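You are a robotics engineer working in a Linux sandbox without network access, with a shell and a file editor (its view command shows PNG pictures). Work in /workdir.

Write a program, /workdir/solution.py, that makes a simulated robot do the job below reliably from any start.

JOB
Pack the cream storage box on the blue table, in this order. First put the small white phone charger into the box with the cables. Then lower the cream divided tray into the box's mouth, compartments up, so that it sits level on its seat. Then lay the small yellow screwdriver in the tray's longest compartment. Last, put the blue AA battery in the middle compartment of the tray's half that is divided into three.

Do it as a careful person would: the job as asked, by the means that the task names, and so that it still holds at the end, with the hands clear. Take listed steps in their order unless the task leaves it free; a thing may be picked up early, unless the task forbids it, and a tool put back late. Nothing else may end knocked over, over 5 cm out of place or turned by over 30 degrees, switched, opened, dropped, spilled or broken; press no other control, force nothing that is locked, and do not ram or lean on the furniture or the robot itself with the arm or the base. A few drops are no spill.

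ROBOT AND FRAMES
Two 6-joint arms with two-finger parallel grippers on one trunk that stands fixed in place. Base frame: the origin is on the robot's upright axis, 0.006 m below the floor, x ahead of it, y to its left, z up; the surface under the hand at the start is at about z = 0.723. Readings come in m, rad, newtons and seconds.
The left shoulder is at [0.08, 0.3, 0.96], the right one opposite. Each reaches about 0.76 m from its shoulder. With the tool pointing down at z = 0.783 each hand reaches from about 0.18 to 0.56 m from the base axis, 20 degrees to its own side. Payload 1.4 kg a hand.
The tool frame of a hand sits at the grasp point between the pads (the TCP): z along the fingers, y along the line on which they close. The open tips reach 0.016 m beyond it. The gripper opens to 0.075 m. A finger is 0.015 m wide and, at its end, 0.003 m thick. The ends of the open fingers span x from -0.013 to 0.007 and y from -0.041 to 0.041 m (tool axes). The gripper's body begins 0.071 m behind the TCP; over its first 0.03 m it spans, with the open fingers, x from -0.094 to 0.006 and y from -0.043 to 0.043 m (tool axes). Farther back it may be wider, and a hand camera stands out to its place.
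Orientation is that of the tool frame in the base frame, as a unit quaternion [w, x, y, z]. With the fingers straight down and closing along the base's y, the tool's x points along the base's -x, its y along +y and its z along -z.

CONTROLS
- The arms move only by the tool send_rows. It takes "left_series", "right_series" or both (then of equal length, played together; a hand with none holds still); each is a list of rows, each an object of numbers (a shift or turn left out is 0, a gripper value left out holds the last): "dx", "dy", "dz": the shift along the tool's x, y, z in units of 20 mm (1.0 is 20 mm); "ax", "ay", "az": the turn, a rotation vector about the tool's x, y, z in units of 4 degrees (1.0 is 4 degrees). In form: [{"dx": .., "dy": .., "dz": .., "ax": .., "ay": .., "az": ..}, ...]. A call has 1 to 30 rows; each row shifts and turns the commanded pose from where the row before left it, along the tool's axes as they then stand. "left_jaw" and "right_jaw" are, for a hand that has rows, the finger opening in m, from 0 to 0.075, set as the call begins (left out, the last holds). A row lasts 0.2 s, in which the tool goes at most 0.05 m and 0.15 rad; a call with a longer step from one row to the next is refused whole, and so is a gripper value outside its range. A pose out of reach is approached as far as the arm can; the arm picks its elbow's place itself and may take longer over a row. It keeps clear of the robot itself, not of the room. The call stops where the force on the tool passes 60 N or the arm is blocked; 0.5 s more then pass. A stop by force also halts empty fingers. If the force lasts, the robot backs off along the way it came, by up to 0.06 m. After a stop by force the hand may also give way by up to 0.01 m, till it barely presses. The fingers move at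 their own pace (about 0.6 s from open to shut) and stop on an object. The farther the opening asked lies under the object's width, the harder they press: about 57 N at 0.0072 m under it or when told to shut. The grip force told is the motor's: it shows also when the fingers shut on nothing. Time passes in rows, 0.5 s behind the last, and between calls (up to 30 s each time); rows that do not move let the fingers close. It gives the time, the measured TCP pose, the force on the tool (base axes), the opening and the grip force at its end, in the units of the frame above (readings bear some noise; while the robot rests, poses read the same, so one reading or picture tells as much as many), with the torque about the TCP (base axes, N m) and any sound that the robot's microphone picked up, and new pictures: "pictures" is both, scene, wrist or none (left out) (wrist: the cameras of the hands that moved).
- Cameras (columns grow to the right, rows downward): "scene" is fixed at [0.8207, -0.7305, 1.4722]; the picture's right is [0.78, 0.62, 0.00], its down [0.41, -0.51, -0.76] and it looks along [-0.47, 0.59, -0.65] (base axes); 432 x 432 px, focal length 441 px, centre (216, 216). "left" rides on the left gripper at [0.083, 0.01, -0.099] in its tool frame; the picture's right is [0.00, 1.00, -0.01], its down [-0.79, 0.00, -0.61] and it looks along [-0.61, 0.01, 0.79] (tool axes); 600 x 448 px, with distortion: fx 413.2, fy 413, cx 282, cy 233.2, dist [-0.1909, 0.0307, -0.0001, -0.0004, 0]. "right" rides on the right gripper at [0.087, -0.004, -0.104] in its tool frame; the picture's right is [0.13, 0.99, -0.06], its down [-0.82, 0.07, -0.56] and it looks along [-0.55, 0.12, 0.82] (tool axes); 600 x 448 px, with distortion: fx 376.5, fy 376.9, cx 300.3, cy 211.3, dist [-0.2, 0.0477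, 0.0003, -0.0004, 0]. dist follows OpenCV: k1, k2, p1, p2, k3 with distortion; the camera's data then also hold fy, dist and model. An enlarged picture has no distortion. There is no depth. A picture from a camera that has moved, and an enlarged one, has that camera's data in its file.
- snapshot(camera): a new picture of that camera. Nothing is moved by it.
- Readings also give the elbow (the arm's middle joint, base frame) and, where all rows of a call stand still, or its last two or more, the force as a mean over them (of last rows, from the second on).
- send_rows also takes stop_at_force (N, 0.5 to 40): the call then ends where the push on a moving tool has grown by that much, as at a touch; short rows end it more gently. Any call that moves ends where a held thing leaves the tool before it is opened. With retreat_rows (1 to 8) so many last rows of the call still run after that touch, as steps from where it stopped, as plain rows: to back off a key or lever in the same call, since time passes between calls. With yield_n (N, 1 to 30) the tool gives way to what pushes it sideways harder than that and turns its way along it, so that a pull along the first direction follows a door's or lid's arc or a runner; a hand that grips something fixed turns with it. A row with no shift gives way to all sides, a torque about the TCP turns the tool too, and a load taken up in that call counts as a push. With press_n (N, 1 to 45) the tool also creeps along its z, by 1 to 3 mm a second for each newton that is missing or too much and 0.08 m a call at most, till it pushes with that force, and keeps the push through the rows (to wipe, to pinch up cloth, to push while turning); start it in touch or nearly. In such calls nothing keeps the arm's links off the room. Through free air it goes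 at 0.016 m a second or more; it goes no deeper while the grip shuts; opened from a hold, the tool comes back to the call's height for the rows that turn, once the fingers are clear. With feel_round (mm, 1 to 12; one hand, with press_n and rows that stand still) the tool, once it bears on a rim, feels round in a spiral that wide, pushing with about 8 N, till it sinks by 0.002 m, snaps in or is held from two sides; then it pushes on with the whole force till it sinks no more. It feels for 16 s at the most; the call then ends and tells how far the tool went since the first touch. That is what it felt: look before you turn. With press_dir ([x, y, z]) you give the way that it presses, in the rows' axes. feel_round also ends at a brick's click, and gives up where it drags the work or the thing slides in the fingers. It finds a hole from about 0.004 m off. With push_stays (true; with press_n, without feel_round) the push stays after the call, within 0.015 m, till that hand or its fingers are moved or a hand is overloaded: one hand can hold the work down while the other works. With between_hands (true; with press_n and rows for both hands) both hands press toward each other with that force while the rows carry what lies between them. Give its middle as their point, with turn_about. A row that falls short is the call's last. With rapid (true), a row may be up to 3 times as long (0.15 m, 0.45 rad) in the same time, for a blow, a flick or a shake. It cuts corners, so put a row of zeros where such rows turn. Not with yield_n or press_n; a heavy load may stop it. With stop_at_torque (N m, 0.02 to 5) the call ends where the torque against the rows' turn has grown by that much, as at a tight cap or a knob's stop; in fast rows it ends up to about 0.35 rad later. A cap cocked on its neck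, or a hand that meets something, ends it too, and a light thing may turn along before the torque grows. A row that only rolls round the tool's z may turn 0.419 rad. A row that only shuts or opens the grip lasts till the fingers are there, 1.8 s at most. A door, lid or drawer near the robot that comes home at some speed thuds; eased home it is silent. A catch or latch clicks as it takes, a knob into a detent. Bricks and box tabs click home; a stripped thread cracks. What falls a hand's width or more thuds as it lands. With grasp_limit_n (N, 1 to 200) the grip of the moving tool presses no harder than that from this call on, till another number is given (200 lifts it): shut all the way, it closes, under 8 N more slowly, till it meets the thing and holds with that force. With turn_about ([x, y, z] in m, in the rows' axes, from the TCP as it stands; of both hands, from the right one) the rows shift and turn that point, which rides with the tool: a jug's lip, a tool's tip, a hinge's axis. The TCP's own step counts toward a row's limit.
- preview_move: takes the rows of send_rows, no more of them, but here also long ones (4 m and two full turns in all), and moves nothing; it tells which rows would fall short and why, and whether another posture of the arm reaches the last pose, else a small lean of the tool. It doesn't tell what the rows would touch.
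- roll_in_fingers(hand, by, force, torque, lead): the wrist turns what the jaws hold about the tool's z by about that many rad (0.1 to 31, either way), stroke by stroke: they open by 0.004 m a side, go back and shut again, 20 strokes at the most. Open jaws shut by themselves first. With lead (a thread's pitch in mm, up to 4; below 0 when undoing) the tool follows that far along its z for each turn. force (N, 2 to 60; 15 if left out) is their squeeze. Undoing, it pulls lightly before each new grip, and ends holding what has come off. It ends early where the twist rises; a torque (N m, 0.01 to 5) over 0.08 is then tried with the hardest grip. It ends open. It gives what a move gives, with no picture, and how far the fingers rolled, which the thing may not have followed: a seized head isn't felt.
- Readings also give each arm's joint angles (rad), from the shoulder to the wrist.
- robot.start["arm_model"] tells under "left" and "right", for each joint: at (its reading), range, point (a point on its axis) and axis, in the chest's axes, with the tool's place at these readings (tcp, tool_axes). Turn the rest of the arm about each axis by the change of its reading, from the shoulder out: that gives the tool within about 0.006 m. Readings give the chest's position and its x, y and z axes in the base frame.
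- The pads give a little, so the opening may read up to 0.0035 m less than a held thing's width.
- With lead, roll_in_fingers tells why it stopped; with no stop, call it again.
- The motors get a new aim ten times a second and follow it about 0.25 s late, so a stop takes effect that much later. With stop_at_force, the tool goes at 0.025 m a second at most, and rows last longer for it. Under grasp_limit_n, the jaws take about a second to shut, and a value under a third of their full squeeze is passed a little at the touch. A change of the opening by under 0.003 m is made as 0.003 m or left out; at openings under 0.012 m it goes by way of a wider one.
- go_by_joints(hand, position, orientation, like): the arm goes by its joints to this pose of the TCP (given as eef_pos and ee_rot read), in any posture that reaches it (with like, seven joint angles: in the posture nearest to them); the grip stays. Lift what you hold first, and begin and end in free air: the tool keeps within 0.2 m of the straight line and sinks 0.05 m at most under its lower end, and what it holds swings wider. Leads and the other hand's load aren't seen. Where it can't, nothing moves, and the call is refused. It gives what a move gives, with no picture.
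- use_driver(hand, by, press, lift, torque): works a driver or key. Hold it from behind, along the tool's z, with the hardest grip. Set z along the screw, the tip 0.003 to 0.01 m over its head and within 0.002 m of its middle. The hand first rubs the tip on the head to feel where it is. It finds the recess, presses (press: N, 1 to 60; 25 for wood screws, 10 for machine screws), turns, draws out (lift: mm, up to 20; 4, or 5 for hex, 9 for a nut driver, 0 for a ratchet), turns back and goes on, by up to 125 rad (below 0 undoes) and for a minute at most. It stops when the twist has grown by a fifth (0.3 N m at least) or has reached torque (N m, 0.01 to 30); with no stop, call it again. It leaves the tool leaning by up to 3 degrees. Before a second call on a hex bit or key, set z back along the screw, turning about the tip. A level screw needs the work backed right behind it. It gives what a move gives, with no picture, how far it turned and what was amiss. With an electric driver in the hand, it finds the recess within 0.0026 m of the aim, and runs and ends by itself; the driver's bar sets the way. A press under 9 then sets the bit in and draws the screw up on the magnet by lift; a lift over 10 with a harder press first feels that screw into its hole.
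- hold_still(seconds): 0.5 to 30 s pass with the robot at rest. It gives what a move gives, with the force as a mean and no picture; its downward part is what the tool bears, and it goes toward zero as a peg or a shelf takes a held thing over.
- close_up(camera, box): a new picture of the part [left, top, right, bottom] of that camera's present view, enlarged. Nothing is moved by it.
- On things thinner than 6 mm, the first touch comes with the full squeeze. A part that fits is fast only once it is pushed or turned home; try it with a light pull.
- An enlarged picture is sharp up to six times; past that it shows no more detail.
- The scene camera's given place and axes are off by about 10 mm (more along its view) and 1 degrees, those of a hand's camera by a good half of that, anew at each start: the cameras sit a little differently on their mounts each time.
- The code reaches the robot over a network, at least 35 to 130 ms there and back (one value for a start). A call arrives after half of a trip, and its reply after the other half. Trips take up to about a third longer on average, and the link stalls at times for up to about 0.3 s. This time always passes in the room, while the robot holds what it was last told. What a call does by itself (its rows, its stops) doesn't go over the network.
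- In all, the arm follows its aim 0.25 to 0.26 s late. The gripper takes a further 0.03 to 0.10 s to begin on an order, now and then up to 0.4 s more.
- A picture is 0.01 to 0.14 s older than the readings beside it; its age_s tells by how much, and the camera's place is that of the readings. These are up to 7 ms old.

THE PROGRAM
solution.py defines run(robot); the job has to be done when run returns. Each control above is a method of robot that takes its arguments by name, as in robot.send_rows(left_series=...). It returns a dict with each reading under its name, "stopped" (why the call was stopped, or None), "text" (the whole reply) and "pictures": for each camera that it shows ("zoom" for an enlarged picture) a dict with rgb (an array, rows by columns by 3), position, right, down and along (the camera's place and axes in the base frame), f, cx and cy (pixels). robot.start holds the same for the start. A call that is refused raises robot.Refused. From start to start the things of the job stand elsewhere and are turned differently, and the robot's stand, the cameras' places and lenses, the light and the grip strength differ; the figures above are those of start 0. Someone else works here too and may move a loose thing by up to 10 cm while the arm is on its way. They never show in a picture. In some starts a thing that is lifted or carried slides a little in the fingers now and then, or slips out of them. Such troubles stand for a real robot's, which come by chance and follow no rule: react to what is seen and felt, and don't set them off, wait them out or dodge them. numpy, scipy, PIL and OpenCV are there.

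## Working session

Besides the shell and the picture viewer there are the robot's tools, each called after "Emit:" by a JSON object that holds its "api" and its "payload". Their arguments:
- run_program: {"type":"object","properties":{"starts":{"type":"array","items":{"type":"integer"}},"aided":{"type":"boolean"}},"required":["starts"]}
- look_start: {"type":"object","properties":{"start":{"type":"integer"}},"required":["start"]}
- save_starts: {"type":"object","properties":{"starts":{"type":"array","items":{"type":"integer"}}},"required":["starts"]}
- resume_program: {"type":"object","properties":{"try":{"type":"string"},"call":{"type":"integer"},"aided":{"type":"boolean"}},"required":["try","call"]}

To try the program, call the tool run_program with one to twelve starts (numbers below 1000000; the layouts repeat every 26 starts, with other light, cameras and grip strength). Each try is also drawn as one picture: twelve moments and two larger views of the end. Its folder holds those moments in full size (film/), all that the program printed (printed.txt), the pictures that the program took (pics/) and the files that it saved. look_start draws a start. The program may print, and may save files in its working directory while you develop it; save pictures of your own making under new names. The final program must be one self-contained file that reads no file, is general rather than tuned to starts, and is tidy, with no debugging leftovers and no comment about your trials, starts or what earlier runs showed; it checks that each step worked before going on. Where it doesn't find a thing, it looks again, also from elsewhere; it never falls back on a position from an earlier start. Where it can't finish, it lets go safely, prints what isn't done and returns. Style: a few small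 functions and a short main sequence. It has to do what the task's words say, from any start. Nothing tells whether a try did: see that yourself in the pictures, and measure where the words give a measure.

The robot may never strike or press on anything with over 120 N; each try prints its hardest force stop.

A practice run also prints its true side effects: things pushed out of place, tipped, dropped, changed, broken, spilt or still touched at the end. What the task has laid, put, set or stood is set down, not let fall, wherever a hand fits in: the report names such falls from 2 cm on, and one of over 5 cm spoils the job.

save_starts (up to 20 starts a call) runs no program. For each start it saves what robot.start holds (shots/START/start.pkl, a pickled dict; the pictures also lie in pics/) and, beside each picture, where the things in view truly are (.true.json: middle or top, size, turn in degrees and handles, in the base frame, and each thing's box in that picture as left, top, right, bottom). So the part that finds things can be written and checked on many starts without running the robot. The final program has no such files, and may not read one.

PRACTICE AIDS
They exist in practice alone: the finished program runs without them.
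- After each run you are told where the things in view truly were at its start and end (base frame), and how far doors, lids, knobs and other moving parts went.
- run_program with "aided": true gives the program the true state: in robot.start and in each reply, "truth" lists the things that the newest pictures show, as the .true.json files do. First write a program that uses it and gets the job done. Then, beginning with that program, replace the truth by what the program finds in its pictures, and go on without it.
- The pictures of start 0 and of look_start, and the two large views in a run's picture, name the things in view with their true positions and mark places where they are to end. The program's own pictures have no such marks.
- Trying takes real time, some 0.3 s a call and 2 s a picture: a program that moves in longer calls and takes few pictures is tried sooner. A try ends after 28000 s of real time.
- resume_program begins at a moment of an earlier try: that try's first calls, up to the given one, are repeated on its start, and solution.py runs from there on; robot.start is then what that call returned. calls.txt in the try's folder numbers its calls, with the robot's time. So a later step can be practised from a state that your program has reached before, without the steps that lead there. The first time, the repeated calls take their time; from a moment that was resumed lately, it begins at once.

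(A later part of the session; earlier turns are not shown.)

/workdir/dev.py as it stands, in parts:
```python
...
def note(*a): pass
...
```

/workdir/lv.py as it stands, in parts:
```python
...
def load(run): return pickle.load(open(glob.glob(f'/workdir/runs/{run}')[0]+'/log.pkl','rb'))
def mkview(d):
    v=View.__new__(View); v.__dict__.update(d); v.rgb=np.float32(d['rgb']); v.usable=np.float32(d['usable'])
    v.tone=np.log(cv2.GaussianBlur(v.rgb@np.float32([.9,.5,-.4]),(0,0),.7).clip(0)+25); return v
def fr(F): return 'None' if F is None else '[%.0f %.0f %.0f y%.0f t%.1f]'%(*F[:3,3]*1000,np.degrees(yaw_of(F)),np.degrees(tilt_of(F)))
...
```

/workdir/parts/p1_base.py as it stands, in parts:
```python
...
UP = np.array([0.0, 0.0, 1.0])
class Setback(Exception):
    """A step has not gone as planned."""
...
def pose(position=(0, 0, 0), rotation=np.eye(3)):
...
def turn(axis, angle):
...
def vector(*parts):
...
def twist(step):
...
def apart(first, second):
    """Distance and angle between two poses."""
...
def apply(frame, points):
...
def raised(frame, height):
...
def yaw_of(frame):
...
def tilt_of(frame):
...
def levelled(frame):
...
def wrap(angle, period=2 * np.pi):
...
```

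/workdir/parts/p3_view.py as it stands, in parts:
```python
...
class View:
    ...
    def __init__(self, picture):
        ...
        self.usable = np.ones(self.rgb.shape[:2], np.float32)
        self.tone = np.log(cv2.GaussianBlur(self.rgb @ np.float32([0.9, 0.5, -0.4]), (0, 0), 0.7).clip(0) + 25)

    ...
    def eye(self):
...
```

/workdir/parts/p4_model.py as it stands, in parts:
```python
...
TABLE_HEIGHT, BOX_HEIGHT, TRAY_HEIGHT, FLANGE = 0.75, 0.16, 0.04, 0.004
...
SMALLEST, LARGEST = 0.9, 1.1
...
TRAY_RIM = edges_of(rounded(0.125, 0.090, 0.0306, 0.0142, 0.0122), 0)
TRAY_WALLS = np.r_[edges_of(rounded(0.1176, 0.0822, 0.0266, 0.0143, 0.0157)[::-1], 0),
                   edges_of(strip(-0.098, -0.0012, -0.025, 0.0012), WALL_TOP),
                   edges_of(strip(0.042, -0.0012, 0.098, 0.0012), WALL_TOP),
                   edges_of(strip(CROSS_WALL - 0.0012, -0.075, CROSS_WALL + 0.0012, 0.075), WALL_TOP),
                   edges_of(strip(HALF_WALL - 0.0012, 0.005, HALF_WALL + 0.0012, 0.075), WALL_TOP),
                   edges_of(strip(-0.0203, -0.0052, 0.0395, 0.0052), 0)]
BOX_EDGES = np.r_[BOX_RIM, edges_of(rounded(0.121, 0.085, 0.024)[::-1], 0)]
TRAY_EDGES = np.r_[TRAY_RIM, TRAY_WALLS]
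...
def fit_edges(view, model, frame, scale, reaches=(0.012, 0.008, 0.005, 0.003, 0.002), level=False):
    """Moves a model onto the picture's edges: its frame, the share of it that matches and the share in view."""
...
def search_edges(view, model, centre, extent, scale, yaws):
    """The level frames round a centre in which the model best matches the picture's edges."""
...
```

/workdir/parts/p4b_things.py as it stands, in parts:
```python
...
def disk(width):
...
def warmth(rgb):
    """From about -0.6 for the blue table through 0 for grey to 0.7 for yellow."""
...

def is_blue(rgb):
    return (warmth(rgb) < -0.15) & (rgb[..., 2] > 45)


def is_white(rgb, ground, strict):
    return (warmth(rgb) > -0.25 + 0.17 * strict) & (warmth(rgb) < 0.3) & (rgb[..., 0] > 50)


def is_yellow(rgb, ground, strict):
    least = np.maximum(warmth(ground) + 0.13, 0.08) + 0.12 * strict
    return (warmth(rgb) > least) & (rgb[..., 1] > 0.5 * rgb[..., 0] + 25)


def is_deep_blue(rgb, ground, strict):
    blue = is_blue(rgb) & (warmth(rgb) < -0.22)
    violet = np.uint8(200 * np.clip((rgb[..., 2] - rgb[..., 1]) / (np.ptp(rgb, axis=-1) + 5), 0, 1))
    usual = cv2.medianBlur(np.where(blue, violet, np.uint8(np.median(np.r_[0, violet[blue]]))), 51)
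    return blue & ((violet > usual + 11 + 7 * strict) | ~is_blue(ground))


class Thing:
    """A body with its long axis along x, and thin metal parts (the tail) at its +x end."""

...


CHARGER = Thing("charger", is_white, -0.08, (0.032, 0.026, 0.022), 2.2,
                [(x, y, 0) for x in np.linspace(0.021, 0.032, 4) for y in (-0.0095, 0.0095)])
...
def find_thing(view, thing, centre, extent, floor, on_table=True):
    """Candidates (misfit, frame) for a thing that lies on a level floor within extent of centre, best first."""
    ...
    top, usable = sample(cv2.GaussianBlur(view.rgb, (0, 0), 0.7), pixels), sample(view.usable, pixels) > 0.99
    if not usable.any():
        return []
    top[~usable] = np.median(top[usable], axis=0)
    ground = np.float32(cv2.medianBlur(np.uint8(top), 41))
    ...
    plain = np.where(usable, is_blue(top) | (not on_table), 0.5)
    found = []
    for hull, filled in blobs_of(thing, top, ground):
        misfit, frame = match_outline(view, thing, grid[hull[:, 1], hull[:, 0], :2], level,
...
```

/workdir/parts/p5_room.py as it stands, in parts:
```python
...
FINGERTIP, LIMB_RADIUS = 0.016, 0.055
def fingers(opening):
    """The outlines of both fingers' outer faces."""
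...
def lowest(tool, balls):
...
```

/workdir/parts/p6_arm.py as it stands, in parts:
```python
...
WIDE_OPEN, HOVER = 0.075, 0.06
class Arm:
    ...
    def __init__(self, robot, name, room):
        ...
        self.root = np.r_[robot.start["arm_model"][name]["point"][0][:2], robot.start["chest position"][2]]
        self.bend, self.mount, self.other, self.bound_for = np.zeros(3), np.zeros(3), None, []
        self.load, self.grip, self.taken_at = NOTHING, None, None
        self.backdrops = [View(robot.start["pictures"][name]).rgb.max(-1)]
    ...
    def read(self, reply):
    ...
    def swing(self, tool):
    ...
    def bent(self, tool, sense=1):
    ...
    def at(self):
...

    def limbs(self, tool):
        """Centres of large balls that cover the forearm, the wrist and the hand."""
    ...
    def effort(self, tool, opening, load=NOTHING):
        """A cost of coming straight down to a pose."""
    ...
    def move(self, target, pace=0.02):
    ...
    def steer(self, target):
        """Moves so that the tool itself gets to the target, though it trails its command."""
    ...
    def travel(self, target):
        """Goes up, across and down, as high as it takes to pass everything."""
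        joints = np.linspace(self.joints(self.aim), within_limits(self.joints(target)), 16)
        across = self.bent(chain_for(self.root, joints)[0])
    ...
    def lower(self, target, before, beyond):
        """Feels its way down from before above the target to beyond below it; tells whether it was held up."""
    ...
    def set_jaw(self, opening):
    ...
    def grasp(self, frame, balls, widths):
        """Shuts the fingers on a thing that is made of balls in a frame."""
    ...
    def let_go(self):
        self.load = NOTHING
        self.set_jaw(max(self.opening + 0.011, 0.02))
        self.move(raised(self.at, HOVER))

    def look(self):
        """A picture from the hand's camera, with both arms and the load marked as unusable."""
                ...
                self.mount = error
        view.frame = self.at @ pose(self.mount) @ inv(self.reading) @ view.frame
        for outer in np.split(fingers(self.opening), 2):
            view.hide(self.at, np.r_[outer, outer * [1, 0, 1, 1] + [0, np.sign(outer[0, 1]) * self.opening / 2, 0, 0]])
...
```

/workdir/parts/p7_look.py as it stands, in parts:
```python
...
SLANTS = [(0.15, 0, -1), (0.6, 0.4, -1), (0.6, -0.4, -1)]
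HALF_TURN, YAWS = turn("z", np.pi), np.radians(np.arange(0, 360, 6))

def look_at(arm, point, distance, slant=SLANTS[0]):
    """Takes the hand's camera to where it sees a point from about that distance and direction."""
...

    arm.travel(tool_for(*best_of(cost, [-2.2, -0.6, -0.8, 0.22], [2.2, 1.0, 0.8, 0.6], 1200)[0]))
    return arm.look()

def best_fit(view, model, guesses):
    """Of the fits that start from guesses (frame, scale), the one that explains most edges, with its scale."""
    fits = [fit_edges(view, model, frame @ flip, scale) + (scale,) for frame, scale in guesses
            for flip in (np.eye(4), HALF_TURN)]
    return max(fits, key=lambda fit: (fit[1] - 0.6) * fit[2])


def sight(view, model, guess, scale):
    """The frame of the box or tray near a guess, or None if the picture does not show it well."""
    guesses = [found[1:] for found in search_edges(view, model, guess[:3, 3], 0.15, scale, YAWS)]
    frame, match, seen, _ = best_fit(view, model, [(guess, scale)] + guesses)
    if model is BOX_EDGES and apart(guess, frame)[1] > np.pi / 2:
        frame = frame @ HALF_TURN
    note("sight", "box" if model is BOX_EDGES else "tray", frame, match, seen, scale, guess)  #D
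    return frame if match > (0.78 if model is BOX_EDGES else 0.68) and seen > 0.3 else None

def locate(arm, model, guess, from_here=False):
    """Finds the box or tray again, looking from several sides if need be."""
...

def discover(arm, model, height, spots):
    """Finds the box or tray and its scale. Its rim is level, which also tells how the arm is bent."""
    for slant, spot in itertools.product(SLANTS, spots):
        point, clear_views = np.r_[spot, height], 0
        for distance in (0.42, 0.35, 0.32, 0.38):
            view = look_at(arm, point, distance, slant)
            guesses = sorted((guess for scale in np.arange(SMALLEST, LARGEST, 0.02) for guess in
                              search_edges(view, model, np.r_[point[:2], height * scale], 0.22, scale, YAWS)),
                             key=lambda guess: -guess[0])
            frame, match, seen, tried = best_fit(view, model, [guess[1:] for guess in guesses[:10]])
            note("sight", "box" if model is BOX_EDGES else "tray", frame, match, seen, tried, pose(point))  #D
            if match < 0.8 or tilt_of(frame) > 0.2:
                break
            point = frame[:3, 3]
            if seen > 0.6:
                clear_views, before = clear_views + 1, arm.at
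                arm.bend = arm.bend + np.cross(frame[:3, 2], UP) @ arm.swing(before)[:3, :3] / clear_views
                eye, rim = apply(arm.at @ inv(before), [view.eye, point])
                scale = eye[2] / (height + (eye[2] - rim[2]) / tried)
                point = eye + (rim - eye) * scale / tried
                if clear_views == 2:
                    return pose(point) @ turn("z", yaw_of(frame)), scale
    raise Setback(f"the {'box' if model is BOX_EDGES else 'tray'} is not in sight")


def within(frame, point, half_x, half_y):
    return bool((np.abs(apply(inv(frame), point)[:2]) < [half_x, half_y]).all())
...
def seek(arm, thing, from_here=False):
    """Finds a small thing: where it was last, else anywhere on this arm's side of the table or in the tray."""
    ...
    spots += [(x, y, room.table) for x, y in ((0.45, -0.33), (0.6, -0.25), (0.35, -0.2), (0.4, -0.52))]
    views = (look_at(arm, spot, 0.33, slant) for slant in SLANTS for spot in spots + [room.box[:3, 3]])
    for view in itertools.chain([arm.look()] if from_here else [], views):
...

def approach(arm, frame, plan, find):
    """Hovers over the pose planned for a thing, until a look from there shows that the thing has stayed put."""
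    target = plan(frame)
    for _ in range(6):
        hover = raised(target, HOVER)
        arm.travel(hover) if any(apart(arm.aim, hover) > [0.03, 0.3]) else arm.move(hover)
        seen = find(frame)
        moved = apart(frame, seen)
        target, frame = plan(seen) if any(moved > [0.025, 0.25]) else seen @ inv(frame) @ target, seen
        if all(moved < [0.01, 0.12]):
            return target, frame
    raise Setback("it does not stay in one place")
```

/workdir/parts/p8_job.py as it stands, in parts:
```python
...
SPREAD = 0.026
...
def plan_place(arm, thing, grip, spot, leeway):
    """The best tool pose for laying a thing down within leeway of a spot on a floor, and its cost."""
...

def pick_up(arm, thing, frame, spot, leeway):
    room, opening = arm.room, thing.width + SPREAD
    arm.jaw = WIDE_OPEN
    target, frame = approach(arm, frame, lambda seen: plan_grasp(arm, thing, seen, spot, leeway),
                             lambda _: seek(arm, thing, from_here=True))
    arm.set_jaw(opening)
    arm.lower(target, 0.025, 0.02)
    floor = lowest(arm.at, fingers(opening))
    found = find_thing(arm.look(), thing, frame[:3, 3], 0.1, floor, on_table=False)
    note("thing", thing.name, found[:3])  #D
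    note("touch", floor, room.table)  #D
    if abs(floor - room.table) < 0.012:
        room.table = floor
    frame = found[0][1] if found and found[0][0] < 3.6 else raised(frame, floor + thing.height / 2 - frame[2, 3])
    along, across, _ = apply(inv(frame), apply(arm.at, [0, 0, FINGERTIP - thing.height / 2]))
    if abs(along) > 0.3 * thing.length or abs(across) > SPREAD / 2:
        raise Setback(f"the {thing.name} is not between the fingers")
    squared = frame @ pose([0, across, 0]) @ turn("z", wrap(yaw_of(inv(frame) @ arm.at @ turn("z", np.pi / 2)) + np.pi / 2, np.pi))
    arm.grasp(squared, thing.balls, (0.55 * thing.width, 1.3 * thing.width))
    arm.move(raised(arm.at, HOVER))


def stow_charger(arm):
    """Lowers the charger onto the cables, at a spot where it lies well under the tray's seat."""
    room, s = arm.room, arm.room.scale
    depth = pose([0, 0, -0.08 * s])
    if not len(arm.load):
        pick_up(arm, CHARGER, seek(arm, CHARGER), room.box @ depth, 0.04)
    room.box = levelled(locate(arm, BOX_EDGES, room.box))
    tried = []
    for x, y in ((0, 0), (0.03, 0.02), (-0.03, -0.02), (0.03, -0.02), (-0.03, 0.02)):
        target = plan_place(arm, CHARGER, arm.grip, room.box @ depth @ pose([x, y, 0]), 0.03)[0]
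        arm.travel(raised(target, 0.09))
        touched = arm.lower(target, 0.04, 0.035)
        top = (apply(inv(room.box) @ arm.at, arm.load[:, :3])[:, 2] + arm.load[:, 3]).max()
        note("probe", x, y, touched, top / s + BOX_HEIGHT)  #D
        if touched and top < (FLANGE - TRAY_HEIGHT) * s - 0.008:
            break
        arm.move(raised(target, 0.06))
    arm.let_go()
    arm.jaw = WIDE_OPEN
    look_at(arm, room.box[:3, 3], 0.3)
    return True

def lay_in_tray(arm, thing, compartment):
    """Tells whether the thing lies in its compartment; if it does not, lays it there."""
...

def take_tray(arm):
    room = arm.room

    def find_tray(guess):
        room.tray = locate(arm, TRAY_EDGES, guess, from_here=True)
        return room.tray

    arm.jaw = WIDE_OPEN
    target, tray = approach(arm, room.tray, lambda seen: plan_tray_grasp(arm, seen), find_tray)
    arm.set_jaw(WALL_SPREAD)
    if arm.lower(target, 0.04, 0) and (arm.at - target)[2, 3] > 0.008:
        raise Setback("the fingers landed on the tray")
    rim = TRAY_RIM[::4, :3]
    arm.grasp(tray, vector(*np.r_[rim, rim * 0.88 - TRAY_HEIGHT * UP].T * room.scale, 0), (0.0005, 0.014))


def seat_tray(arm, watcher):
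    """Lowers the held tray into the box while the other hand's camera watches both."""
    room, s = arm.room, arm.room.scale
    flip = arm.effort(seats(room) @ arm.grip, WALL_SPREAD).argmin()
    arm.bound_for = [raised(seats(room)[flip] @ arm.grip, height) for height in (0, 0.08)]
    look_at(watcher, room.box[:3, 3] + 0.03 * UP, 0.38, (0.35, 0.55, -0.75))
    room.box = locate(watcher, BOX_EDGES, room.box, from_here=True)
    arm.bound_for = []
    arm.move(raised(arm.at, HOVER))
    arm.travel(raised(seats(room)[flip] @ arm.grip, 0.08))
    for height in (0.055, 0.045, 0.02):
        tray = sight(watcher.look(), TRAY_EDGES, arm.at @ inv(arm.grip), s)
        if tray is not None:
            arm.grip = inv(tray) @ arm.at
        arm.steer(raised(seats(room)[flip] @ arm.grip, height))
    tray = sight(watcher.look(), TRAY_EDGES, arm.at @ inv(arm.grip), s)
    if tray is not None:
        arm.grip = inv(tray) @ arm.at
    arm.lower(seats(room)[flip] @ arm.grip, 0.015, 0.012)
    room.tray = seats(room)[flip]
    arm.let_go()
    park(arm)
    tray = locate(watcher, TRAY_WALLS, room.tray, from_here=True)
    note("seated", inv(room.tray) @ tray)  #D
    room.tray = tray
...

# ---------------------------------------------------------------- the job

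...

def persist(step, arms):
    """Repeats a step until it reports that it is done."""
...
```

```bash
cd /workdir && python - <<'E'
s=open('parts/p3_view.py').read()
s=s.replace("self.tone = np.log(cv2.GaussianBlur(self.rgb @ np.float32([0.9, 0.5, -0.4]), (0, 0), 0.7).clip(0) + 25)","self.tone = np.sqrt(cv2.GaussianBlur(self.rgb.min(-1), (0, 0), 0.7) + 10) / 4.5")
open('parts/p3_view.py','w').write(s)
s=open('lv.py').read()
s=s.replace("np.log(cv2.GaussianBlur(v.rgb@np.float32([.9,.5,-.4]),(0,0),.7).clip(0)+25)","np.sqrt(cv2.GaussianBlur(v.rgb.min(-1),(0,0),.7)+10)/4.5")
open('lv.py','w').write(s)

s=open('parts/p4b_things.py').read()
a=s.index('def is_blue'); b=s.index('class Thing')
s=s[:a]+'''def is_blue(rgb):
    return (warmth(rgb) < -0.15) & (rgb[..., 2] > 30)


def is_white(rgb, ground, strict):
    return (warmth(rgb) > -0.25 + 0.17 * strict) & (warmth(rgb) < 0.3) & (rgb[..., 0] > 50 + 25 * strict)


def is_yellow(rgb, ground, strict):
    least = np.maximum(warmth(ground) + 0.13, 0.08) + 0.12 * strict
    return (warmth(rgb) > least) & (rgb[..., 1] > 0.5 * rgb[..., 0] + 15)


def is_deep_blue(rgb, ground, strict):
    def violet(colour):
        return (colour[..., 2] - colour[..., 1]) / (np.ptp(colour, axis=-1) + 5)

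    on_blue = is_blue(rgb) & (warmth(rgb) < -0.22) & (violet(rgb) > violet(ground) + 0.055 + 0.035 * strict)
    return np.where(is_blue(ground), on_blue, warmth(rgb) < warmth(ground) - 0.2 - 0.15 * strict)


'''+s[b:]
a=s.index('    top[~usable] = np.median'); b=s.index('    found = []\n    for hull')
s=s[:a]+'''    top[~usable] = usual = np.median(top[bare], axis=0)
    ground = np.float32(cv2.medianBlur(np.uint8(np.where(bare[..., None], top, usual)), 51))
    metal = cv2.dilate(np.clip(((top - ground)[..., 0] * (1 if on_table else -1) - 10) / 40, 0, 1), disk(3))
    plain = np.where(usable, bare, 0.5)
'''+s[b:]
s=s.replace('''    if not usable.any():
''','''    bare = usable & (is_blue(top) == on_table)
    if not bare.any():
''')
open('parts/p4b_things.py','w').write(s)

s=open('parts/p6_arm.py').read()
s=s.replace('''        self.bend, self.mount, self.other, self.bound_for = np.zeros(3), np.zeros(3), None, []
''','''        self.bend, self.squint, self.mount, self.tilts = np.zeros(3), np.zeros(3), np.zeros(3), []
        self.other, self.bound_for = None, []
''')
s=s.replace('''        view.frame = self.at @ pose(self.mount) @ inv(self.reading) @ view.frame
''','''        squint = pose(FINGERTIP * UP) @ twist(np.r_[0, 0, 0, self.squint]) @ pose(-FINGERTIP * UP)
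        view.frame = self.at @ squint @ pose(self.mount) @ inv(self.reading) @ view.frame
''')
s=s.replace('''    def limbs(self, tool):''','''    def level_by(self, frame):
        """Refines the arm's bend and the camera's squint from the frame just seen of something that is level."""
        effect = np.c_[self.swing(self.at)[:2, :3], self.at[:2, :3]]
        self.tilts.append(np.c_[effect, effect @ np.r_[self.bend, self.squint] + np.cross(frame[:3, 2], UP)[:2]])
        rows = np.vstack(self.tilts + [np.diag([0.1] * 3 + [0.4] * 3 + [0])])
        self.bend, self.squint = np.linalg.lstsq(rows[:, :6], rows[:, 6], rcond=None)[0].reshape(2, 3)
        note("level", np.degrees(self.bend), np.degrees(self.squint), self.mount * 1000)  #D

    def limbs(self, tool):''')
s=s.replace('''        joints = np.linspace(self.joints(self.aim), within''','''        if all(apart(self.aim, target) < [0.025, 0.2]):
            return self.move(target)
        joints = np.linspace(self.joints(self.aim), within''')
open('parts/p6_arm.py','w').write(s)

s=open('parts/p7_look.py').read()
s=s.replace('''def look_at(arm, point, distance, slant=SLANTS[0]):''','''def look_at(arm, point, distance, slant=SLANTS[0], headings=(-2.2, 2.2)):''')
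s=s.replace("[-2.2, -0.6, -0.8, 0.22], [2.2, 1.0, 0.8, 0.6]","[headings[0], -0.6, -0.8, 0.22], [headings[1], 1.0, 0.8, 0.6]")
a=s.index('def best_fit'); b=s.index('def sight')
s=s[:a]+'''def best_fit(view, model, guesses):
    """Of the fits that start from guesses (frame, scale), the one that explains most edges, with its scale."""
    def best(starts):
        fits = [fit_edges(view, model, frame, scale) + (scale,) for frame, scale in starts]
        return max(fits, key=lambda fit: (fit[1] - 0.45) * fit[2])

    rough, _, _, scale = best((frame @ flip, scale) for frame, scale in guesses for flip in (np.eye(4), HALF_TURN))
    nudges = [pose(0.008 * way) for way in np.r_[np.eye(3), -np.eye(3), [np.zeros(3)]]]
    return best((rough @ flip @ nudge, scale) for nudge in nudges for flip in (np.eye(4), HALF_TURN))


'''+s[b:]
s=s.replace("(0.78 if model is BOX_EDGES else 0.68)","0.7")
a=s.index('def discover'); b=s.index('def within')
s=s[:a]+'''def discover(arm, model, height, spots):
    """Finds the box or tray and its scale. Its rim is level, which also tells how the arm is bent."""
    for slant, spot in itertools.product(SLANTS, spots):
        point, scales = np.r_[spot, height], []
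        for distance, side in ((0.42, -1), (0.34, -1), (0.34, 1), (0.38, -1), (0.38, 1)):
            view = look_at(arm, point, distance, slant, sorted([0.9 * side, 2.2 * side]))
            guesses = sorted((guess for scale in np.arange(SMALLEST, LARGEST, 0.02) for guess in
                              search_edges(view, model, np.r_[point[:2], height * scale], 0.22, scale, YAWS)),
                             key=lambda guess: -guess[0])
            frame, match, seen, tried = best_fit(view, model, [guess[1:] for guess in guesses[:10]])
            note("sight", "box" if model is BOX_EDGES else "tray", frame, match, seen, tried, pose(point))  #D
            if match < 0.8 or tilt_of(frame) > 0.2:
                break
            point = frame[:3, 3]
            if seen > 0.55:
                arm.level_by(frame)
                scales.append(view.eye[2] / (height + apply(inv(frame), view.eye)[2] / tried))
                point = view.eye + (point - view.eye) * scales[-1] / tried
            if len(scales) == 3:
                return pose(point) @ turn("z", yaw_of(frame)), np.mean(scales[1:])
    raise Setback(f"the {'box' if model is BOX_EDGES else 'tray'} is not in sight")


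'''+s[b:]
a=s.index('def approach')
s=s[:a]+'''def approach(arm, frame, plan, find):
    """Hovers over the pose planned for a thing, until a fresh look shows that the thing has stayed put."""
    target = plan(frame)
    arm.travel(raised(target, HOVER))
    for _ in range(5):
        seen = find(frame)
        moved = apart(frame, seen)
        target, frame = plan(seen) if any(moved > [0.025, 0.25]) else seen @ inv(frame) @ target, seen
        arm.travel(raised(target, HOVER))
        if all(moved < [0.012, 0.12]):
            return target, frame
    raise Setback("it does not stay in one place")
'''
s=s.replace("for slant in SLANTS for spot in spots + [room.box[:3, 3]])","for slant in SLANTS[:2] for spot in spots + [room.box[:3, 3]])")
open('parts/p7_look.py','w').write(s)

s=open('parts/p8_job.py').read()
a=s.index('def pick_up'); b=s.index('def lay_in_tray')
s=s[:a]+'''def pick_up(arm, thing, frame, spot, leeway):
    """Sets the fingertips down on both sides of a thing, checks that it is between them, and lifts it."""
    room, opening = arm.room, thing.width + SPREAD
    target, frame = approach(arm, frame, lambda seen: plan_grasp(arm, thing, seen, spot, leeway),
                             lambda _: seek(arm, thing, from_here=True))
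    on_table = frame[2, 3] < room.table + 0.03
    arm.jaw = opening
    arm.lower(target, 0.028, 0.02)
    floor = lowest(arm.at, fingers(opening))
    found = find_thing(arm.look(), thing, frame[:3, 3], 0.12, floor, on_table)
    note("thing", thing.name, found[:3])  #D
    note("touch", floor, room.table)  #D
    if floor > frame[2, 3] + 0.012:
        raise Setback("the fingers landed on something")
    frame = found[0][1] if found and found[0][0] < 4 else raised(frame, floor + thing.height / 2 - frame[2, 3])
    along, across, _ = apply(inv(frame), apply(arm.at, [0, 0, FINGERTIP - thing.height / 2]))
    if abs(along) > 0.3 * thing.length or abs(across) > SPREAD / 2:
        raise Setback(f"the {thing.name} is not between the fingers")
    askew = wrap(yaw_of(inv(frame) @ arm.at @ turn("z", np.pi / 2)) + np.pi / 2, np.pi)
    arm.grasp(frame @ pose([0, across, 0]) @ turn("z", askew), thing.balls, (0.55 * thing.width, 1.3 * thing.width))
    if on_table:
        room.table = floor
    arm.move(raised(arm.at, HOVER))


def charger_top(arm):
    """How far the held charger reaches above the underside of the seated tray."""
    heights = apply(inv(arm.room.box) @ arm.at, arm.load[:, :3])[:, 2] + arm.load[:, 3]
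    return heights.max() - (FLANGE - TRAY_HEIGHT) * arm.room.scale


def stow_charger(arm):
    """Feels for a spot among the cables where the charger lies well under the tray's seat, and leaves it there."""
    room = arm.room
    depth = pose([0, 0, -0.08 * room.scale])

    def find_box(guess, from_here=True):
        room.box = levelled(locate(arm, BOX_EDGES, guess, from_here))
        return room.box

    def plan(box, x=0.0, y=0.0):
        return raised(plan_place(arm, CHARGER, arm.grip, box @ depth @ pose([x, y, 0]), 0.03)[0], 0.04)

    if not len(arm.load):
        pick_up(arm, CHARGER, seek(arm, CHARGER), room.box @ depth, 0.04)
    approach(arm, find_box(room.box, False), plan, find_box)
    tried = []
    for x, y in ((0.025, 0.02), (-0.025, -0.02), (0.025, -0.02), (-0.025, 0.02), (0, 0), (0.055, 0), (-0.055, 0)):
        target = plan(room.box, x, y)
        arm.travel(raised(target, 0.04))
        touched = arm.lower(target, 0, 0.075)
        tried.append((charger_top(arm) + (0 if touched else 0.03), target))
        note("probe", x, y, touched, charger_top(arm))  #D
        if tried[-1][0] < -0.012:
            break
        arm.move(raised(target, 0.04))
    else:
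        target = min(tried, key=lambda spot: spot[0])[1]
        arm.travel(raised(target, 0.04))
        arm.lower(target, 0, 0.075)
    room.places[CHARGER] = (arm.at @ inv(arm.grip))[:3, 3]
    arm.let_go()
    found = find_thing(look_at(arm, room.places[CHARGER], 0.3), CHARGER, room.places[CHARGER], 0.06,
                       room.places[CHARGER][2] - CHARGER.height / 2, on_table=False)
    note("thing", "charger", found[:3])  #D
    return True


'''+s[b:]
s=s.replace('''    arm.let_go()
    arm.jaw = WIDE_OPEN
''','''    arm.let_go()
''')
a=s.index('def take_tray'); b=s.index('# ---------------------------------------------------------------- the job')
s=s[:a]+'''def take_tray(arm):
    room = arm.room

    def find_tray(guess, from_here=True):
        room.tray = locate(arm, TRAY_EDGES, guess, from_here)
        return levelled(room.tray) if tilt_of(room.tray) < 0.06 else room.tray

    target, tray = approach(arm, find_tray(room.tray, False), lambda seen: plan_tray_grasp(arm, seen), find_tray)
    arm.jaw = WALL_SPREAD
    if arm.lower(target, 0.04, 0) and (arm.at - target)[2, 3] > 0.008:
        raise Setback("the fingers landed on the tray")
    seen = sight(arm.look(), TRAY_EDGES, tray, room.scale)
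    if seen is not None and any(apart(tray, seen) > [0.012, 0.2]):
        raise Setback("the tray has moved")
    rim = TRAY_RIM[::4, :3]
    arm.grasp(tray, vector(*np.r_[rim, rim * 0.88 - TRAY_HEIGHT * UP].T * room.scale, 0), (0.0005, 0.014))


def watch_box(watcher):
    room = watcher.room
    look_at(watcher, room.box[:3, 3] + 0.03 * UP, 0.38, (0.35, 0.55, -0.75))
    room.box = locate(watcher, BOX_EDGES, room.box, from_here=True)


def seat_tray(arm, watcher):
    """Lowers the held tray into the box while the other hand's camera watches both."""
    room = arm.room
    if within(room.box, (arm.at @ inv(arm.grip))[:3, 3], 0.2, 0.16):
        park(arm)
    flip = arm.effort(seats(room) @ arm.grip, WALL_SPREAD).argmin()
    arm.bound_for = [raised(seats(room)[flip] @ arm.grip, height) for height in (0, 0.08)]
    watch_box(watcher)
    seat, arm.bound_for = seats(room)[flip], []
    arm.move(raised(arm.at, 0.03))
    arm.travel(raised(seat @ arm.grip, 0.08))
    for height in (0.055, 0.045, 0.025, 0.012):
        tray = sight(watcher.look(), TRAY_EDGES, arm.at @ inv(arm.grip), room.scale)
        if tray is not None:
            arm.grip = inv(tray) @ arm.at
        arm.steer(raised(seat @ arm.grip, height))
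    arm.lower(seat @ arm.grip, 0.012, 0.015)
    room.tray = seat
    arm.let_go()
    park(arm)


def fit_tray(arm, watcher):
    """Seats the tray, and tells whether its whole flange then lies on the box's rim."""
    room = arm.room
    if not len(arm.load):
        park(watcher)
        take_tray(arm)
    seat_tray(arm, watcher)
    room.tray = locate(watcher, TRAY_WALLS, room.tray, from_here=True)
    heights = apply(inv(room.box) @ room.tray, TRAY_RIM[:, :3] * room.scale)[:, 2] - FLANGE * room.scale
    note("seated", inv(room.box) @ room.tray, heights.min(), heights.max())  #D
    return heights.max() < 0.006


'''+s[b:]
a=s.index('def persist'); b=s.index('def run')
s=s[:a]+'''def retire(arm):
    """Puts back whatever the hand still holds, and takes the hand away."""
    if len(arm.load):
        arm.travel(raised(arm.taken_at, HOVER))
        arm.lower(arm.taken_at, 0.03, 0.01)
        arm.let_go()
    park(arm)
    return True


def persist(step, arms):
    """Repeats a step, a few times at most, until it reports that it is done."""
    for _ in range(5):
        try:
            for arm in arms:
                if not len(arm.load) and arm.jaw < WIDE_OPEN:
                    arm.let_go()
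            if step():
                return True
        except Setback as setback:
            print("Setback:", setback)
            note("setback", str(setback))  #D
    return False


'''+s[b:]
s=s.replace('''        park(arm)
    print("Not''','''        persist(lambda: retire(arm), [arm])
    print("Not''')
open('parts/p8_job.py','w').write(s)
s=open('parts/p6_arm.py').read()
s=s.replace('''        self.set_jaw(max(self.opening + 0.011, 0.02))
        self.move(raised(self.at, HOVER))
''','''        if not self.jaw:
            self.set_jaw(max(self.opening + 0.011, 0.02))
        self.move(raised(self.at, HOVER))
        self.jaw = WIDE_OPEN
''')
open('parts/p6_arm.py','w').write(s)
E
python t6.py; python build.py dev
```

```text
battery s3:1.1/-3 s4:1.3/1 s11:2.1/-6 s13:1.5/-2 s14:1.6/3 s17:1.2/-3 s21:1.4/-4 s24:1.3/-1 s26:2.5/4 s27:1.8/-6 s29:1.1/-3 s30:1.0/-1 s33:2.3/-3 s38:2.3/-4 0_s0:2.5/0 0_h_cha:2.1/0 0_h_bat:1.3/2 1_s0:1.6/-6 1_s1:1.6/-2 1_h_scr:1.6/-2 4_s0:1.5/-1 4_h_bat:1.4/-1 10_s0:1.1/0
charger s6:1.4/0 s7:1.0/-2 s11:1.3/-4 s13:1.2/2 s14:0.9/5 s17:1.0/-2 s20:1.0/1 s32:1.4/2 s37:1.4/-2 s38:4.9/-15 s39:1.2/0 0_s0:1.6/4 0_h_cha:1.4/4 1_s0:1.5/-3 1_h_cha:1.2/-3 4_s0:1.3/0 4_h_cha:1.2/-2 10_s0:0.8/-2
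screwdriver s6:1.0/2 s7:1.8/-4 s9:3.0/-3 s10:0.6/-2 s13:0.7/-2 s14:0.6/6 s15:0.6/-3 s16:1.0/1 s18:0.9/-2 s19:0.7/-1 s20:1.4/1 s21:1.2/-2 s24:1.2/-3 s32:1.0/2 s33:0.9/-4 s35:2.5/-5 s36:1.3/-2 s39:1.0/-2 0_s0:1.2/1 0_s1:0.9/1 0_h_scr:0.8/1 0_h_bat:1.5/-1 1_s0:1.5/-4 1_h_scr:1.1/-4 4_s0:1.5/-3 4_h_bat:1.2/-3 10_s0:1.1/-2 10_h_cha:0.9/-2
20
1107 lines
```

Emit:
{"api": "run_program", "payload": {"starts": [1,2,4,7], "aided": true}}

```text
start 1: the program ran to its end; ended at 299 s after 169 calls; force stops 0; side effects: none; picture: runs/008_start1/film.png
truly, at the start (base frame, m): phone charger middle [0.361, -0.278, 0.724], turned -51.0 degrees; divided tray middle [0.474, 0.267, 0.732], turned -20.0 degrees; tray seat in the storage box's mouth top [0.445, -0.036, 0.83], turned 162.0 degrees; small screwdriver middle [0.482, -0.371, 0.719], turned -148.0 degrees; long tray compartment top [0.49, 0.221, 0.716], turned -20.0 degrees; aa battery middle [0.617, -0.318, 0.72], turned -86.0 degrees; middle tray compartment top [0.494, 0.3, 0.716], turned -20.0 degrees; storage box middle [0.445, -0.036, 0.789], turned 162.0 degrees; coiled black cable middle [0.472, -0.031, 0.791]; laptop power adapter middle [0.432, 0.02, 0.789], turned 72.0 degrees; coiled cable jack middle [0.504, -0.041, 0.791], turned 180.0 degrees; black audio cable middle [0.5, 0.036, 0.782]; grey cable middle [0.507, 0.031, 0.775]; thin black cable middle [0.48, -0.018, 0.78]; coiled cable USB plug middle [0.531, 0.027, 0.783], turned -3.0 degrees; router power adapter middle [0.439, 0.006, 0.761], turned -107.0 degrees
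truly, at the end (base frame, m): divided tray middle [0.444, -0.035, 0.849], turned 72.0 degrees
truly, parts that move: blower switch slides from 0 (shut) to 9 (open) mm: -0 at the start, -0 to -0 on the way, -0 at the end; blower fan turns from 0 (shut) to 360 (open) degrees: -0 at the start, -0 to -0 on the way, -0 at the end
The box is packed.
cpu 24 looks 36

start 2: the program ran to its end; ended at 474 s after 262 calls; force stops 0; side effects: storage box was pushed out of place; picture: runs/008_start2/film.png
truly, at the start (base frame, m): phone charger middle [0.466, -0.246, 0.788], turned -121.0 degrees; divided tray middle [0.446, 0.303, 0.797], turned 19.0 degrees; tray seat in the storage box's mouth top [0.52, 0.004, 0.904], turned 180.0 degrees; small screwdriver middle [0.619, -0.388, 0.783], turned -174.0 degrees; long tray compartment top [0.491, 0.274, 0.78], turned 19.0 degrees; aa battery middle [0.551, -0.219, 0.784], turned -5.0 degrees; middle tray compartment top [0.44, 0.344, 0.78], turned 19.0 degrees; blower cord middle [0.503, -0.08, 0.857]; black audio cable middle [0.554, 0.097, 0.852]; laptop power adapter middle [0.488, 0.059, 0.86], turned 89.0 degrees; hot air blower middle [0.519, -0.076, 0.844], turned -176.0 degrees; thin cable jack middle [0.516, 0.057, 0.85], turned 6.0 degrees; router power adapter middle [0.5, 0.046, 0.829], turned -89.0 degrees; blower plug middle [0.473, -0.028, 0.846], turned -35.0 degrees; coiled black cable middle [0.546, 0.018, 0.861]; storage box middle [0.52, 0.004, 0.859], turned 180.0 degrees
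truly, at the end (base frame, m): divided tray middle [0.568, -0.043, 0.925], turned 89.0 degrees; tray seat in the storage box's mouth top [0.569, -0.041, 0.904], turned 179.0 degrees; small screwdriver middle [0.638, -0.027, 0.913], turned -94.0 degrees; long tray compartment top [0.61, -0.01, 0.907], turned 89.0 degrees; aa battery middle [0.515, -0.022, 0.915], turned -29.0 degrees
truly, parts that move: blower switch slides from 0 (shut) to 9 (open) mm: -0 at the start, -0 to -0 on the way, -0 at the end; left lid latch turns from 0 (shut) to 100 (open) degrees: 0.1 at the start, 0.1 to 0.1 on the way, 0.1 at the end; lid carry handle turns from 0 (shut) to 180 (open) degrees: -0 at the start, -0 to -0 on the way, -0 at the end
The box is packed.
cpu 40 looks 66

start 4: the program ran to its end; ended at 319 s after 191 calls; force stops 0; side effects: none; picture: runs/008_start4/film.png
truly, at the start (base frame, m): phone charger middle [0.359, -0.193, 0.702], turned 68.0 degrees; divided tray middle [0.411, 0.285, 0.71], turned -2.0 degrees; tray seat in the storage box's mouth top [0.41, -0.001, 0.806], turned 2.0 degrees; small screwdriver middle [0.504, -0.38, 0.697], turned -35.0 degrees; long tray compartment top [0.44, 0.247, 0.695], turned -2.0 degrees; aa battery middle [0.492, -0.277, 0.698], turned 127.0 degrees; middle tray compartment top [0.42, 0.321, 0.695], turned -2.0 degrees; black audio cable middle [0.382, -0.086, 0.759]; coiled cable USB plug middle [0.35, -0.088, 0.76], turned -164.0 degrees; grey cable USB plug middle [0.402, -0.079, 0.763], turned -85.0 degrees; grey cable middle [0.374, -0.083, 0.752]; thin cable USB plug middle [0.382, -0.073, 0.757], turned -149.0 degrees; laptop power adapter middle [0.439, -0.049, 0.766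], turned -89.0 degrees; first audio cable jack middle [0.387, -0.042, 0.766], turned -59.0 degrees; thin cable jack middle [0.415, -0.048, 0.757], turned -172.0 degrees; thin black cable middle [0.383, -0.03, 0.757]
truly, at the end (base frame, m): divided tray middle [0.409, 0.0, 0.825], turned -88.0 degrees; tray seat in the storage box's mouth top [0.41, -0.001, 0.806], turned 2.0 degrees; small screwdriver middle [0.377, -0.034, 0.814], turned 84.0 degrees; long tray compartment top [0.373, -0.032, 0.809], turned -88.0 degrees; aa battery middle [0.429, -0.005, 0.816], turned 109.0 degrees; middle tray compartment top [0.446, -0.006, 0.809], turned -88.0 degrees
truly, parts that move: blower switch slides from 0 (shut) to 8 (open) mm: -0 at the start, -0 to -0 on the way, -0 at the end; lid carry handle turns from 0 (shut) to 180 (open) degrees: -0 at the start, -0 to -0 on the way, -0 at the end; right lid latch turns from 0 (shut) to 100 (open) degrees: 86.8 at the start, 86.8 to 86.8 on the way, 86.8 at the end; left lid latch turns from 0 (shut) to 100 (open) degrees: 0 at the start, 0 to 0 on the way, 0 at the end
Setback: the fingers landed on something
The box is packed.
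cpu 27 looks 40

start 7: the program ran to its end; ended at 283 s after 133 calls; force stops 0; side effects: white charger on the floor; picture: runs/008_start7/film.png
truly, at the start (base frame, m): phone charger middle [0.477, -0.112, 0.797], turned -50.0 degrees; divided tray middle [0.59, 0.389, 0.806], turned -72.0 degrees; tray seat in the storage box's mouth top [0.638, 0.06, 0.915], turned -2.0 degrees; small screwdriver middle [0.551, -0.313, 0.791], turned 144.0 degrees; long tray compartment top [0.561, 0.343, 0.788], turned -72.0 degrees; aa battery middle [0.625, -0.297, 0.793], turned -89.0 degrees; middle tray compartment top [0.632, 0.394, 0.788], turned -72.0 degrees; blower cord middle [0.658, 0.147, 0.868]; coiled cable jack middle [0.573, 0.047, 0.872], turned 15.0 degrees; coiled black cable middle [0.611, 0.047, 0.871]; grey cable middle [0.593, -0.03, 0.853]; black audio cable middle [0.601, -0.033, 0.861]; storage box middle [0.638, 0.06, 0.869], turned -2.0 degrees; thin black cable middle [0.606, 0.03, 0.859]; monitor power adapter middle [0.592, 0.021, 0.838], turned 90.0 degrees; first audio cable jack middle [0.61, 0.016, 0.869], turned -63.0 degrees
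truly, at the end (base frame, m): divided tray middle [0.59, 0.389, 0.806], turned -72.0 degrees; tray seat in the storage box's mouth top [0.638, 0.06, 0.915], turned -2.0 degrees; small screwdriver middle [0.551, -0.313, 0.791], turned 144.0 degrees; long tray compartment top [0.561, 0.343, 0.788], turned -72.0 degrees; aa battery middle [0.625, -0.297, 0.793], turned -89.0 degrees; middle tray compartment top [0.632, 0.394, 0.788], turned -72.0 degrees
truly, parts that move: blower switch slides from 0 (shut) to 9 (open) mm: -0 at the start, -0 to -0 on the way, -0 at the end
Setback: it slipped out of the fingers
Setback: the charger is not in sight
Setback: the charger is not in sight
Setback: the charger is not in sight
Setback: the charger is not in sight
Not done: put the charger into the box; seat the tray; lay the screwdriver in the tray; put the battery in the tray
cpu 34 looks 58
```

```bash
cd /workdir; python lv.py 008_start7 0:52 | cut -c1-150;  python lv.py 008_start7 50:62 m| cut -c1-250; python lv.py 008_start2 | cut -c1-130 | awk '/grasp charger/{f=1} f' | head -60
```

```text
2 LOOK r [406 -135 1169 h-94 t38]  box [635 58 945 y-93 t0.9] q0.97 seen0.66 s1.020
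4 level [-0.515 -0.686 -0.   ] [-0.036 -0.022 -0.033] [-3.859  2.977 -3.829]
7 LOOK r [535 -2 1122 h-89 t44]  box [637 61 951 y88 t1.7] q1.00 seen0.80 s1.040
9 level [-1.618 -0.729  0.   ] [-0.264  0.757 -0.378] [-3.471  2.45  -4.138]
13 LOOK r [511 -4 1106 h125 t47]  box [646 53 956 y87 t1.4] q0.99 seen0.83 s1.040
15 level [-1.246 -0.183 -0.   ] [-0.854  0.467 -0.579] [-3.248  2.394 -4.152]
18 LOOK l [420 317 1061 h-87 t22]  tray [580 398 824 y-69 t0.6] q0.99 seen0.70 s1.040
20 level [ 0.47  -0.215  0.   ] [-0.022  0.024  0.   ] [-2.76  -2.155  5.013]
23 LOOK l [531 366 1031 h-103 t31]  tray [590 397 819 y-69 t0.6] q0.98 seen0.92 s1.060
25 level [ 1.007 -0.327 -0.   ] [ 0.31  -0.294  0.18 ] [-2.821 -1.93   5.245]
29 LOOK l [506 411 1020 h91 t32]  tray [583 389 833 y-69 t2.9] q1.00 seen0.87 s1.020
31 level [ 1.224 -1.702  0.   ] [ 1.44  -0.496  0.95 ] [-2.76  -2.305  5.316]
33 survey [646 54 955 y87 t0.0] [587 390 824 y-69 t0.0] 1.046 1.047
36 LOOK r [431 -293 982 h85 t28]  charger 5.5[485 -136 795 y0 t0.0]  screwdriver 0.7[570 -342 790 y142 t0.0]  battery 1.4[622 -317 791 y92 t0.0]
42 LOOK r [548 -227 983 h114 t31]  charger 1.0[487 -123 795 y130 t0.0]

50 place charger [-0.    -0.021  0.013  3.429  0.072  0.8  ] 14.6
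51 place charger [-0.008  0.009  0.026 -1.931 -0.221  0.793] 15.99
52 place charger [-0.022  0.02   0.025 -1.542 -0.19   0.616] 14.48
53 grasp charger [486 -123 803 h130 t13] 13.21
54 r 9r [488 -124 870 h130 t13] lag [ 2.1 -0.9  7.6] 0.8 o75.0 t62  
55 r 1r [488 -124 870 h130 t13] lag [ 2.1 -1.   7.5] 0.8 o75.0 t63  
56 LOOK r [488 -124 870 h130 t13]  charger 0.8[482 -121 795 y130 t0.0]
58 r 1r [484 -123 867 h130 t13] lag [ 2.4 -2.   4.2] 0.4 o75.0 t64  
59 r 4r [483 -120 835 h130 t13] lag [ 3.9 -1.4  8.1] 1.0 o51.9 t66  
60 r 1r [481 -120 827 h130 t13] lag [ 3.3 -0.7  6.6] 0.8 o51.9 t66  
61 r 1r [481 -120 822 h130 t13] lag [3.4 0.4 6.8] 0.7 o51.9 t67  
43 grasp charger [464 -269 784 h54 t0] 1.116
46 LOOK r [467 -269 852 h54 t1]  charger 1.0[460 -255 779 y54 t0.0]  battery 4.8[556 -228 775 y174 t0.0]
51 LOOK r [464 -257 849 h54 t1]  charger 1.0[460 -253 779 y54 t0.0]  battery 4.1[549 -228 775 y-132 t0.0]
62 LOOK r [461 -253 793 h54 t0]  charger 2.4[461 -257 788 y54 t0.0]
64 touch 0.7768 0.768
69 LOOK r [443 -45 1100 h126 t39]  box [529 -15 931 y-94 t0.2] q1.00 seen0.70 s1.024
75 LOOK r [526 -16 972 h-77 t18]  box [537 -33 925 y-93 t2.3] q0.70 seen0.47 s1.024
79 LOOK r [479 -63 1112 h-92 t35]  box [533 -6 937 y-94 t0.5] q1.00 seen0.62 s1.024
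98 probe 0.025 0.02 True -0.02668
103 LOOK r [502 -51 1016 h126 t33]  charger 2.6[572 -47 862 y-70 t0.0]
108 LOOK l [402 326 1018 h81 t27]  tray [446 298 822 y17 t0.3] q0.98 seen0.95 s1.024
110 grasp tray [58 33 -16 h-90 t25] 4.864
113 LOOK l [490 347 870 h-72 t25]  tray [448 303 817 y18 t1.2] q0.92 seen0.74 s1.024
125 LOOK l [492 352 802 h-72 t25]  tray [447 305 817 y18 t1.2] q0.93 seen0.51 s1.024
130 LOOK r [415 -138 1153 h95 t35]
132 LOOK r [415 -138 1153 h95 t35]  box [524 -11 923 y-92 t1.8] q1.00 seen0.93 s1.024
137 LOOK r [415 -138 1153 h95 t35]  tray [496 -44 1011 y87 t8.8] q0.59 seen0.65 s1.024
141 LOOK r [415 -138 1153 h95 t35]  tray [504 -42 991 y85 t5.0] q0.60 seen0.70 s1.024
145 LOOK r [415 -138 1153 h95 t35]  tray [508 -38 984 y84 t6.2] q0.58 seen0.73 s1.024
149 LOOK r [415 -138 1153 h95 t35]  tray [514 -53 980 y85 t8.3] q0.62 seen0.68 s1.024
158 LOOK r [415 -138 1153 h95 t35]  tray [454 -33 921 y92 t9.6] q0.53 seen0.90 s1.024
162 LOOK r [430 -49 1100 h126 t38]  tray [540 -33 954 y85 t9.2] q0.96 seen0.91 s1.024
164 seated [22 16 31 y178 t8.7] 0.006157 0.04768
168 LOOK l [477 26 1138 h87 t38]  tray [530 -16 967 y87 t9.4] q0.94 seen0.89 s1.024
170 grasp tray [58 33 -16 h-90 t25] 7.707
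173 LOOK l [498 41 1006 h-3 t27]  tray [529 -11 964 y87 t8.6] q0.94 seen0.78 s1.024
185 LOOK l [498 46 938 h-2 t26]  tray [528 -11 964 y88 t8.6] q0.94 seen0.50 s1.024
191 LOOK r [410 -147 1138 h89 t33]
193 LOOK r [410 -147 1138 h89 t33]  box [536 -22 924 y-92 t2.0] q1.00 seen0.89 s1.024
198 LOOK r [410 -147 1138 h89 t33]  tray [500 -66 1022 y85 t5.9] q0.59 seen0.64 s1.024
202 LOOK r [410 -147 1138 h89 t33]  tray [502 -57 1008 y88 t7.5] q0.63 seen0.64 s1.024
206 LOOK r [410 -147 1138 h89 t33]  tray [510 -64 1000 y88 t6.7] q0.65 seen0.60 s1.024
210 LOOK r [410 -147 1138 h89 t33]  tray [518 -55 980 y84 t9.7] q0.63 seen0.70 s1.024
219 LOOK r [410 -147 1138 h89 t33]  tray [552 -48 946 y86 t10.0] q0.87 seen0.94 s1.024
221 seated [25 15 23 y178 t9.2] -0.002109 0.03949
225 LOOK l [485 19 1132 h86 t40]  tray [548 -35 967 y86 t9.4] q0.93 seen0.89 s1.024
227 grasp tray [58 33 -16 h-90 t30] 46.04
230 LOOK l [517 24 1005 h-4 t32]  tray [548 -31 963 y87 t8.3] q0.94 seen0.79 s1.024
242 LOOK l [518 27 939 h-3 t31]  tray [547 -30 963 y88 t8.3] q0.81 seen0.53 s1.024
248 LOOK r [422 -156 1140 h91 t33]
250 LOOK r [422 -156 1140 h91 t33]  box [553 -43 923 y-94 t1.9] q1.00 seen0.84 s1.024
255 LOOK r [422 -156 1140 h91 t33]  tray [541 -62 992 y84 t6.8] q0.48 seen0.77 s1.024
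259 LOOK r [422 -156 1140 h91 t33]  tray [521 -87 1009 y80 t11.4] q0.55 seen0.69 s1.024
263 LOOK r [422 -156 1140 h91 t33]  tray [546 -96 1003 y85 t12.2] q0.56 seen0.60 s1.024
267 LOOK r [422 -156 1140 h91 t33]  tray [528 -90 999 y82 t8.9] q0.56 seen0.61 s1.024
276 LOOK r [422 -156 1140 h91 t33]  tray [569 -61 927 y87 t1.8] q0.90 seen0.89 s1.024
278 seated [17 17 4 y-180 t0.2] -0.0003814 0.0004307
281 LOOK r [592 -390 973 h105 t32]  screwdriver 1.6[641 -404 783 y-178 t0.0]  battery 1.2[567 -238 784 y170 t0.0]
286 grasp screwdriver [635 -404 793 h2 t38] 10.61
289 LOOK r [636 -404 860 h2 t39]  screwdriver 2.4[640 -387 783 y4 t0.0]
293 grasp screwdriver [633 -387 793 h4 t38] 10.73
296 LOOK r [632 -391 850 h4 t38]  screwdriver 2.5[639 -384 783 y-176 t0.0]
300 grasp screwdriver [632 -384 793 h4 t38] 10.61
303 LOOK r [629 -387 846 h4 t37]  screwdriver 2.5[637 -384 783 y-176 t0.0]
318 LOOK r [632 -385 787 h4 t38]  screwdriver 2.2[642 -386 776 y-174 t0.0]
320 touch 0.7707 0.7768
325 LOOK r [509 -115 1102 h-92 t36]  tray [579 -52 943 y86 t0.2] q0.90 seen0.69 s1.024
331 LOOK r [616 -16 986 h60 t48]  tray [567 -54 936 y87 t1.4] q0.87 seen0.34 s1.024
335 LOOK r [604 -16 969 h61 t47]  tray [570 -53 935 y87 t1.2] q0.77 seen0.33 s1.024
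351 LOOK r [501 -50 1088 h126 t42]  screwdriver 4.0[645 -24 903 y-94 t0.0]
```

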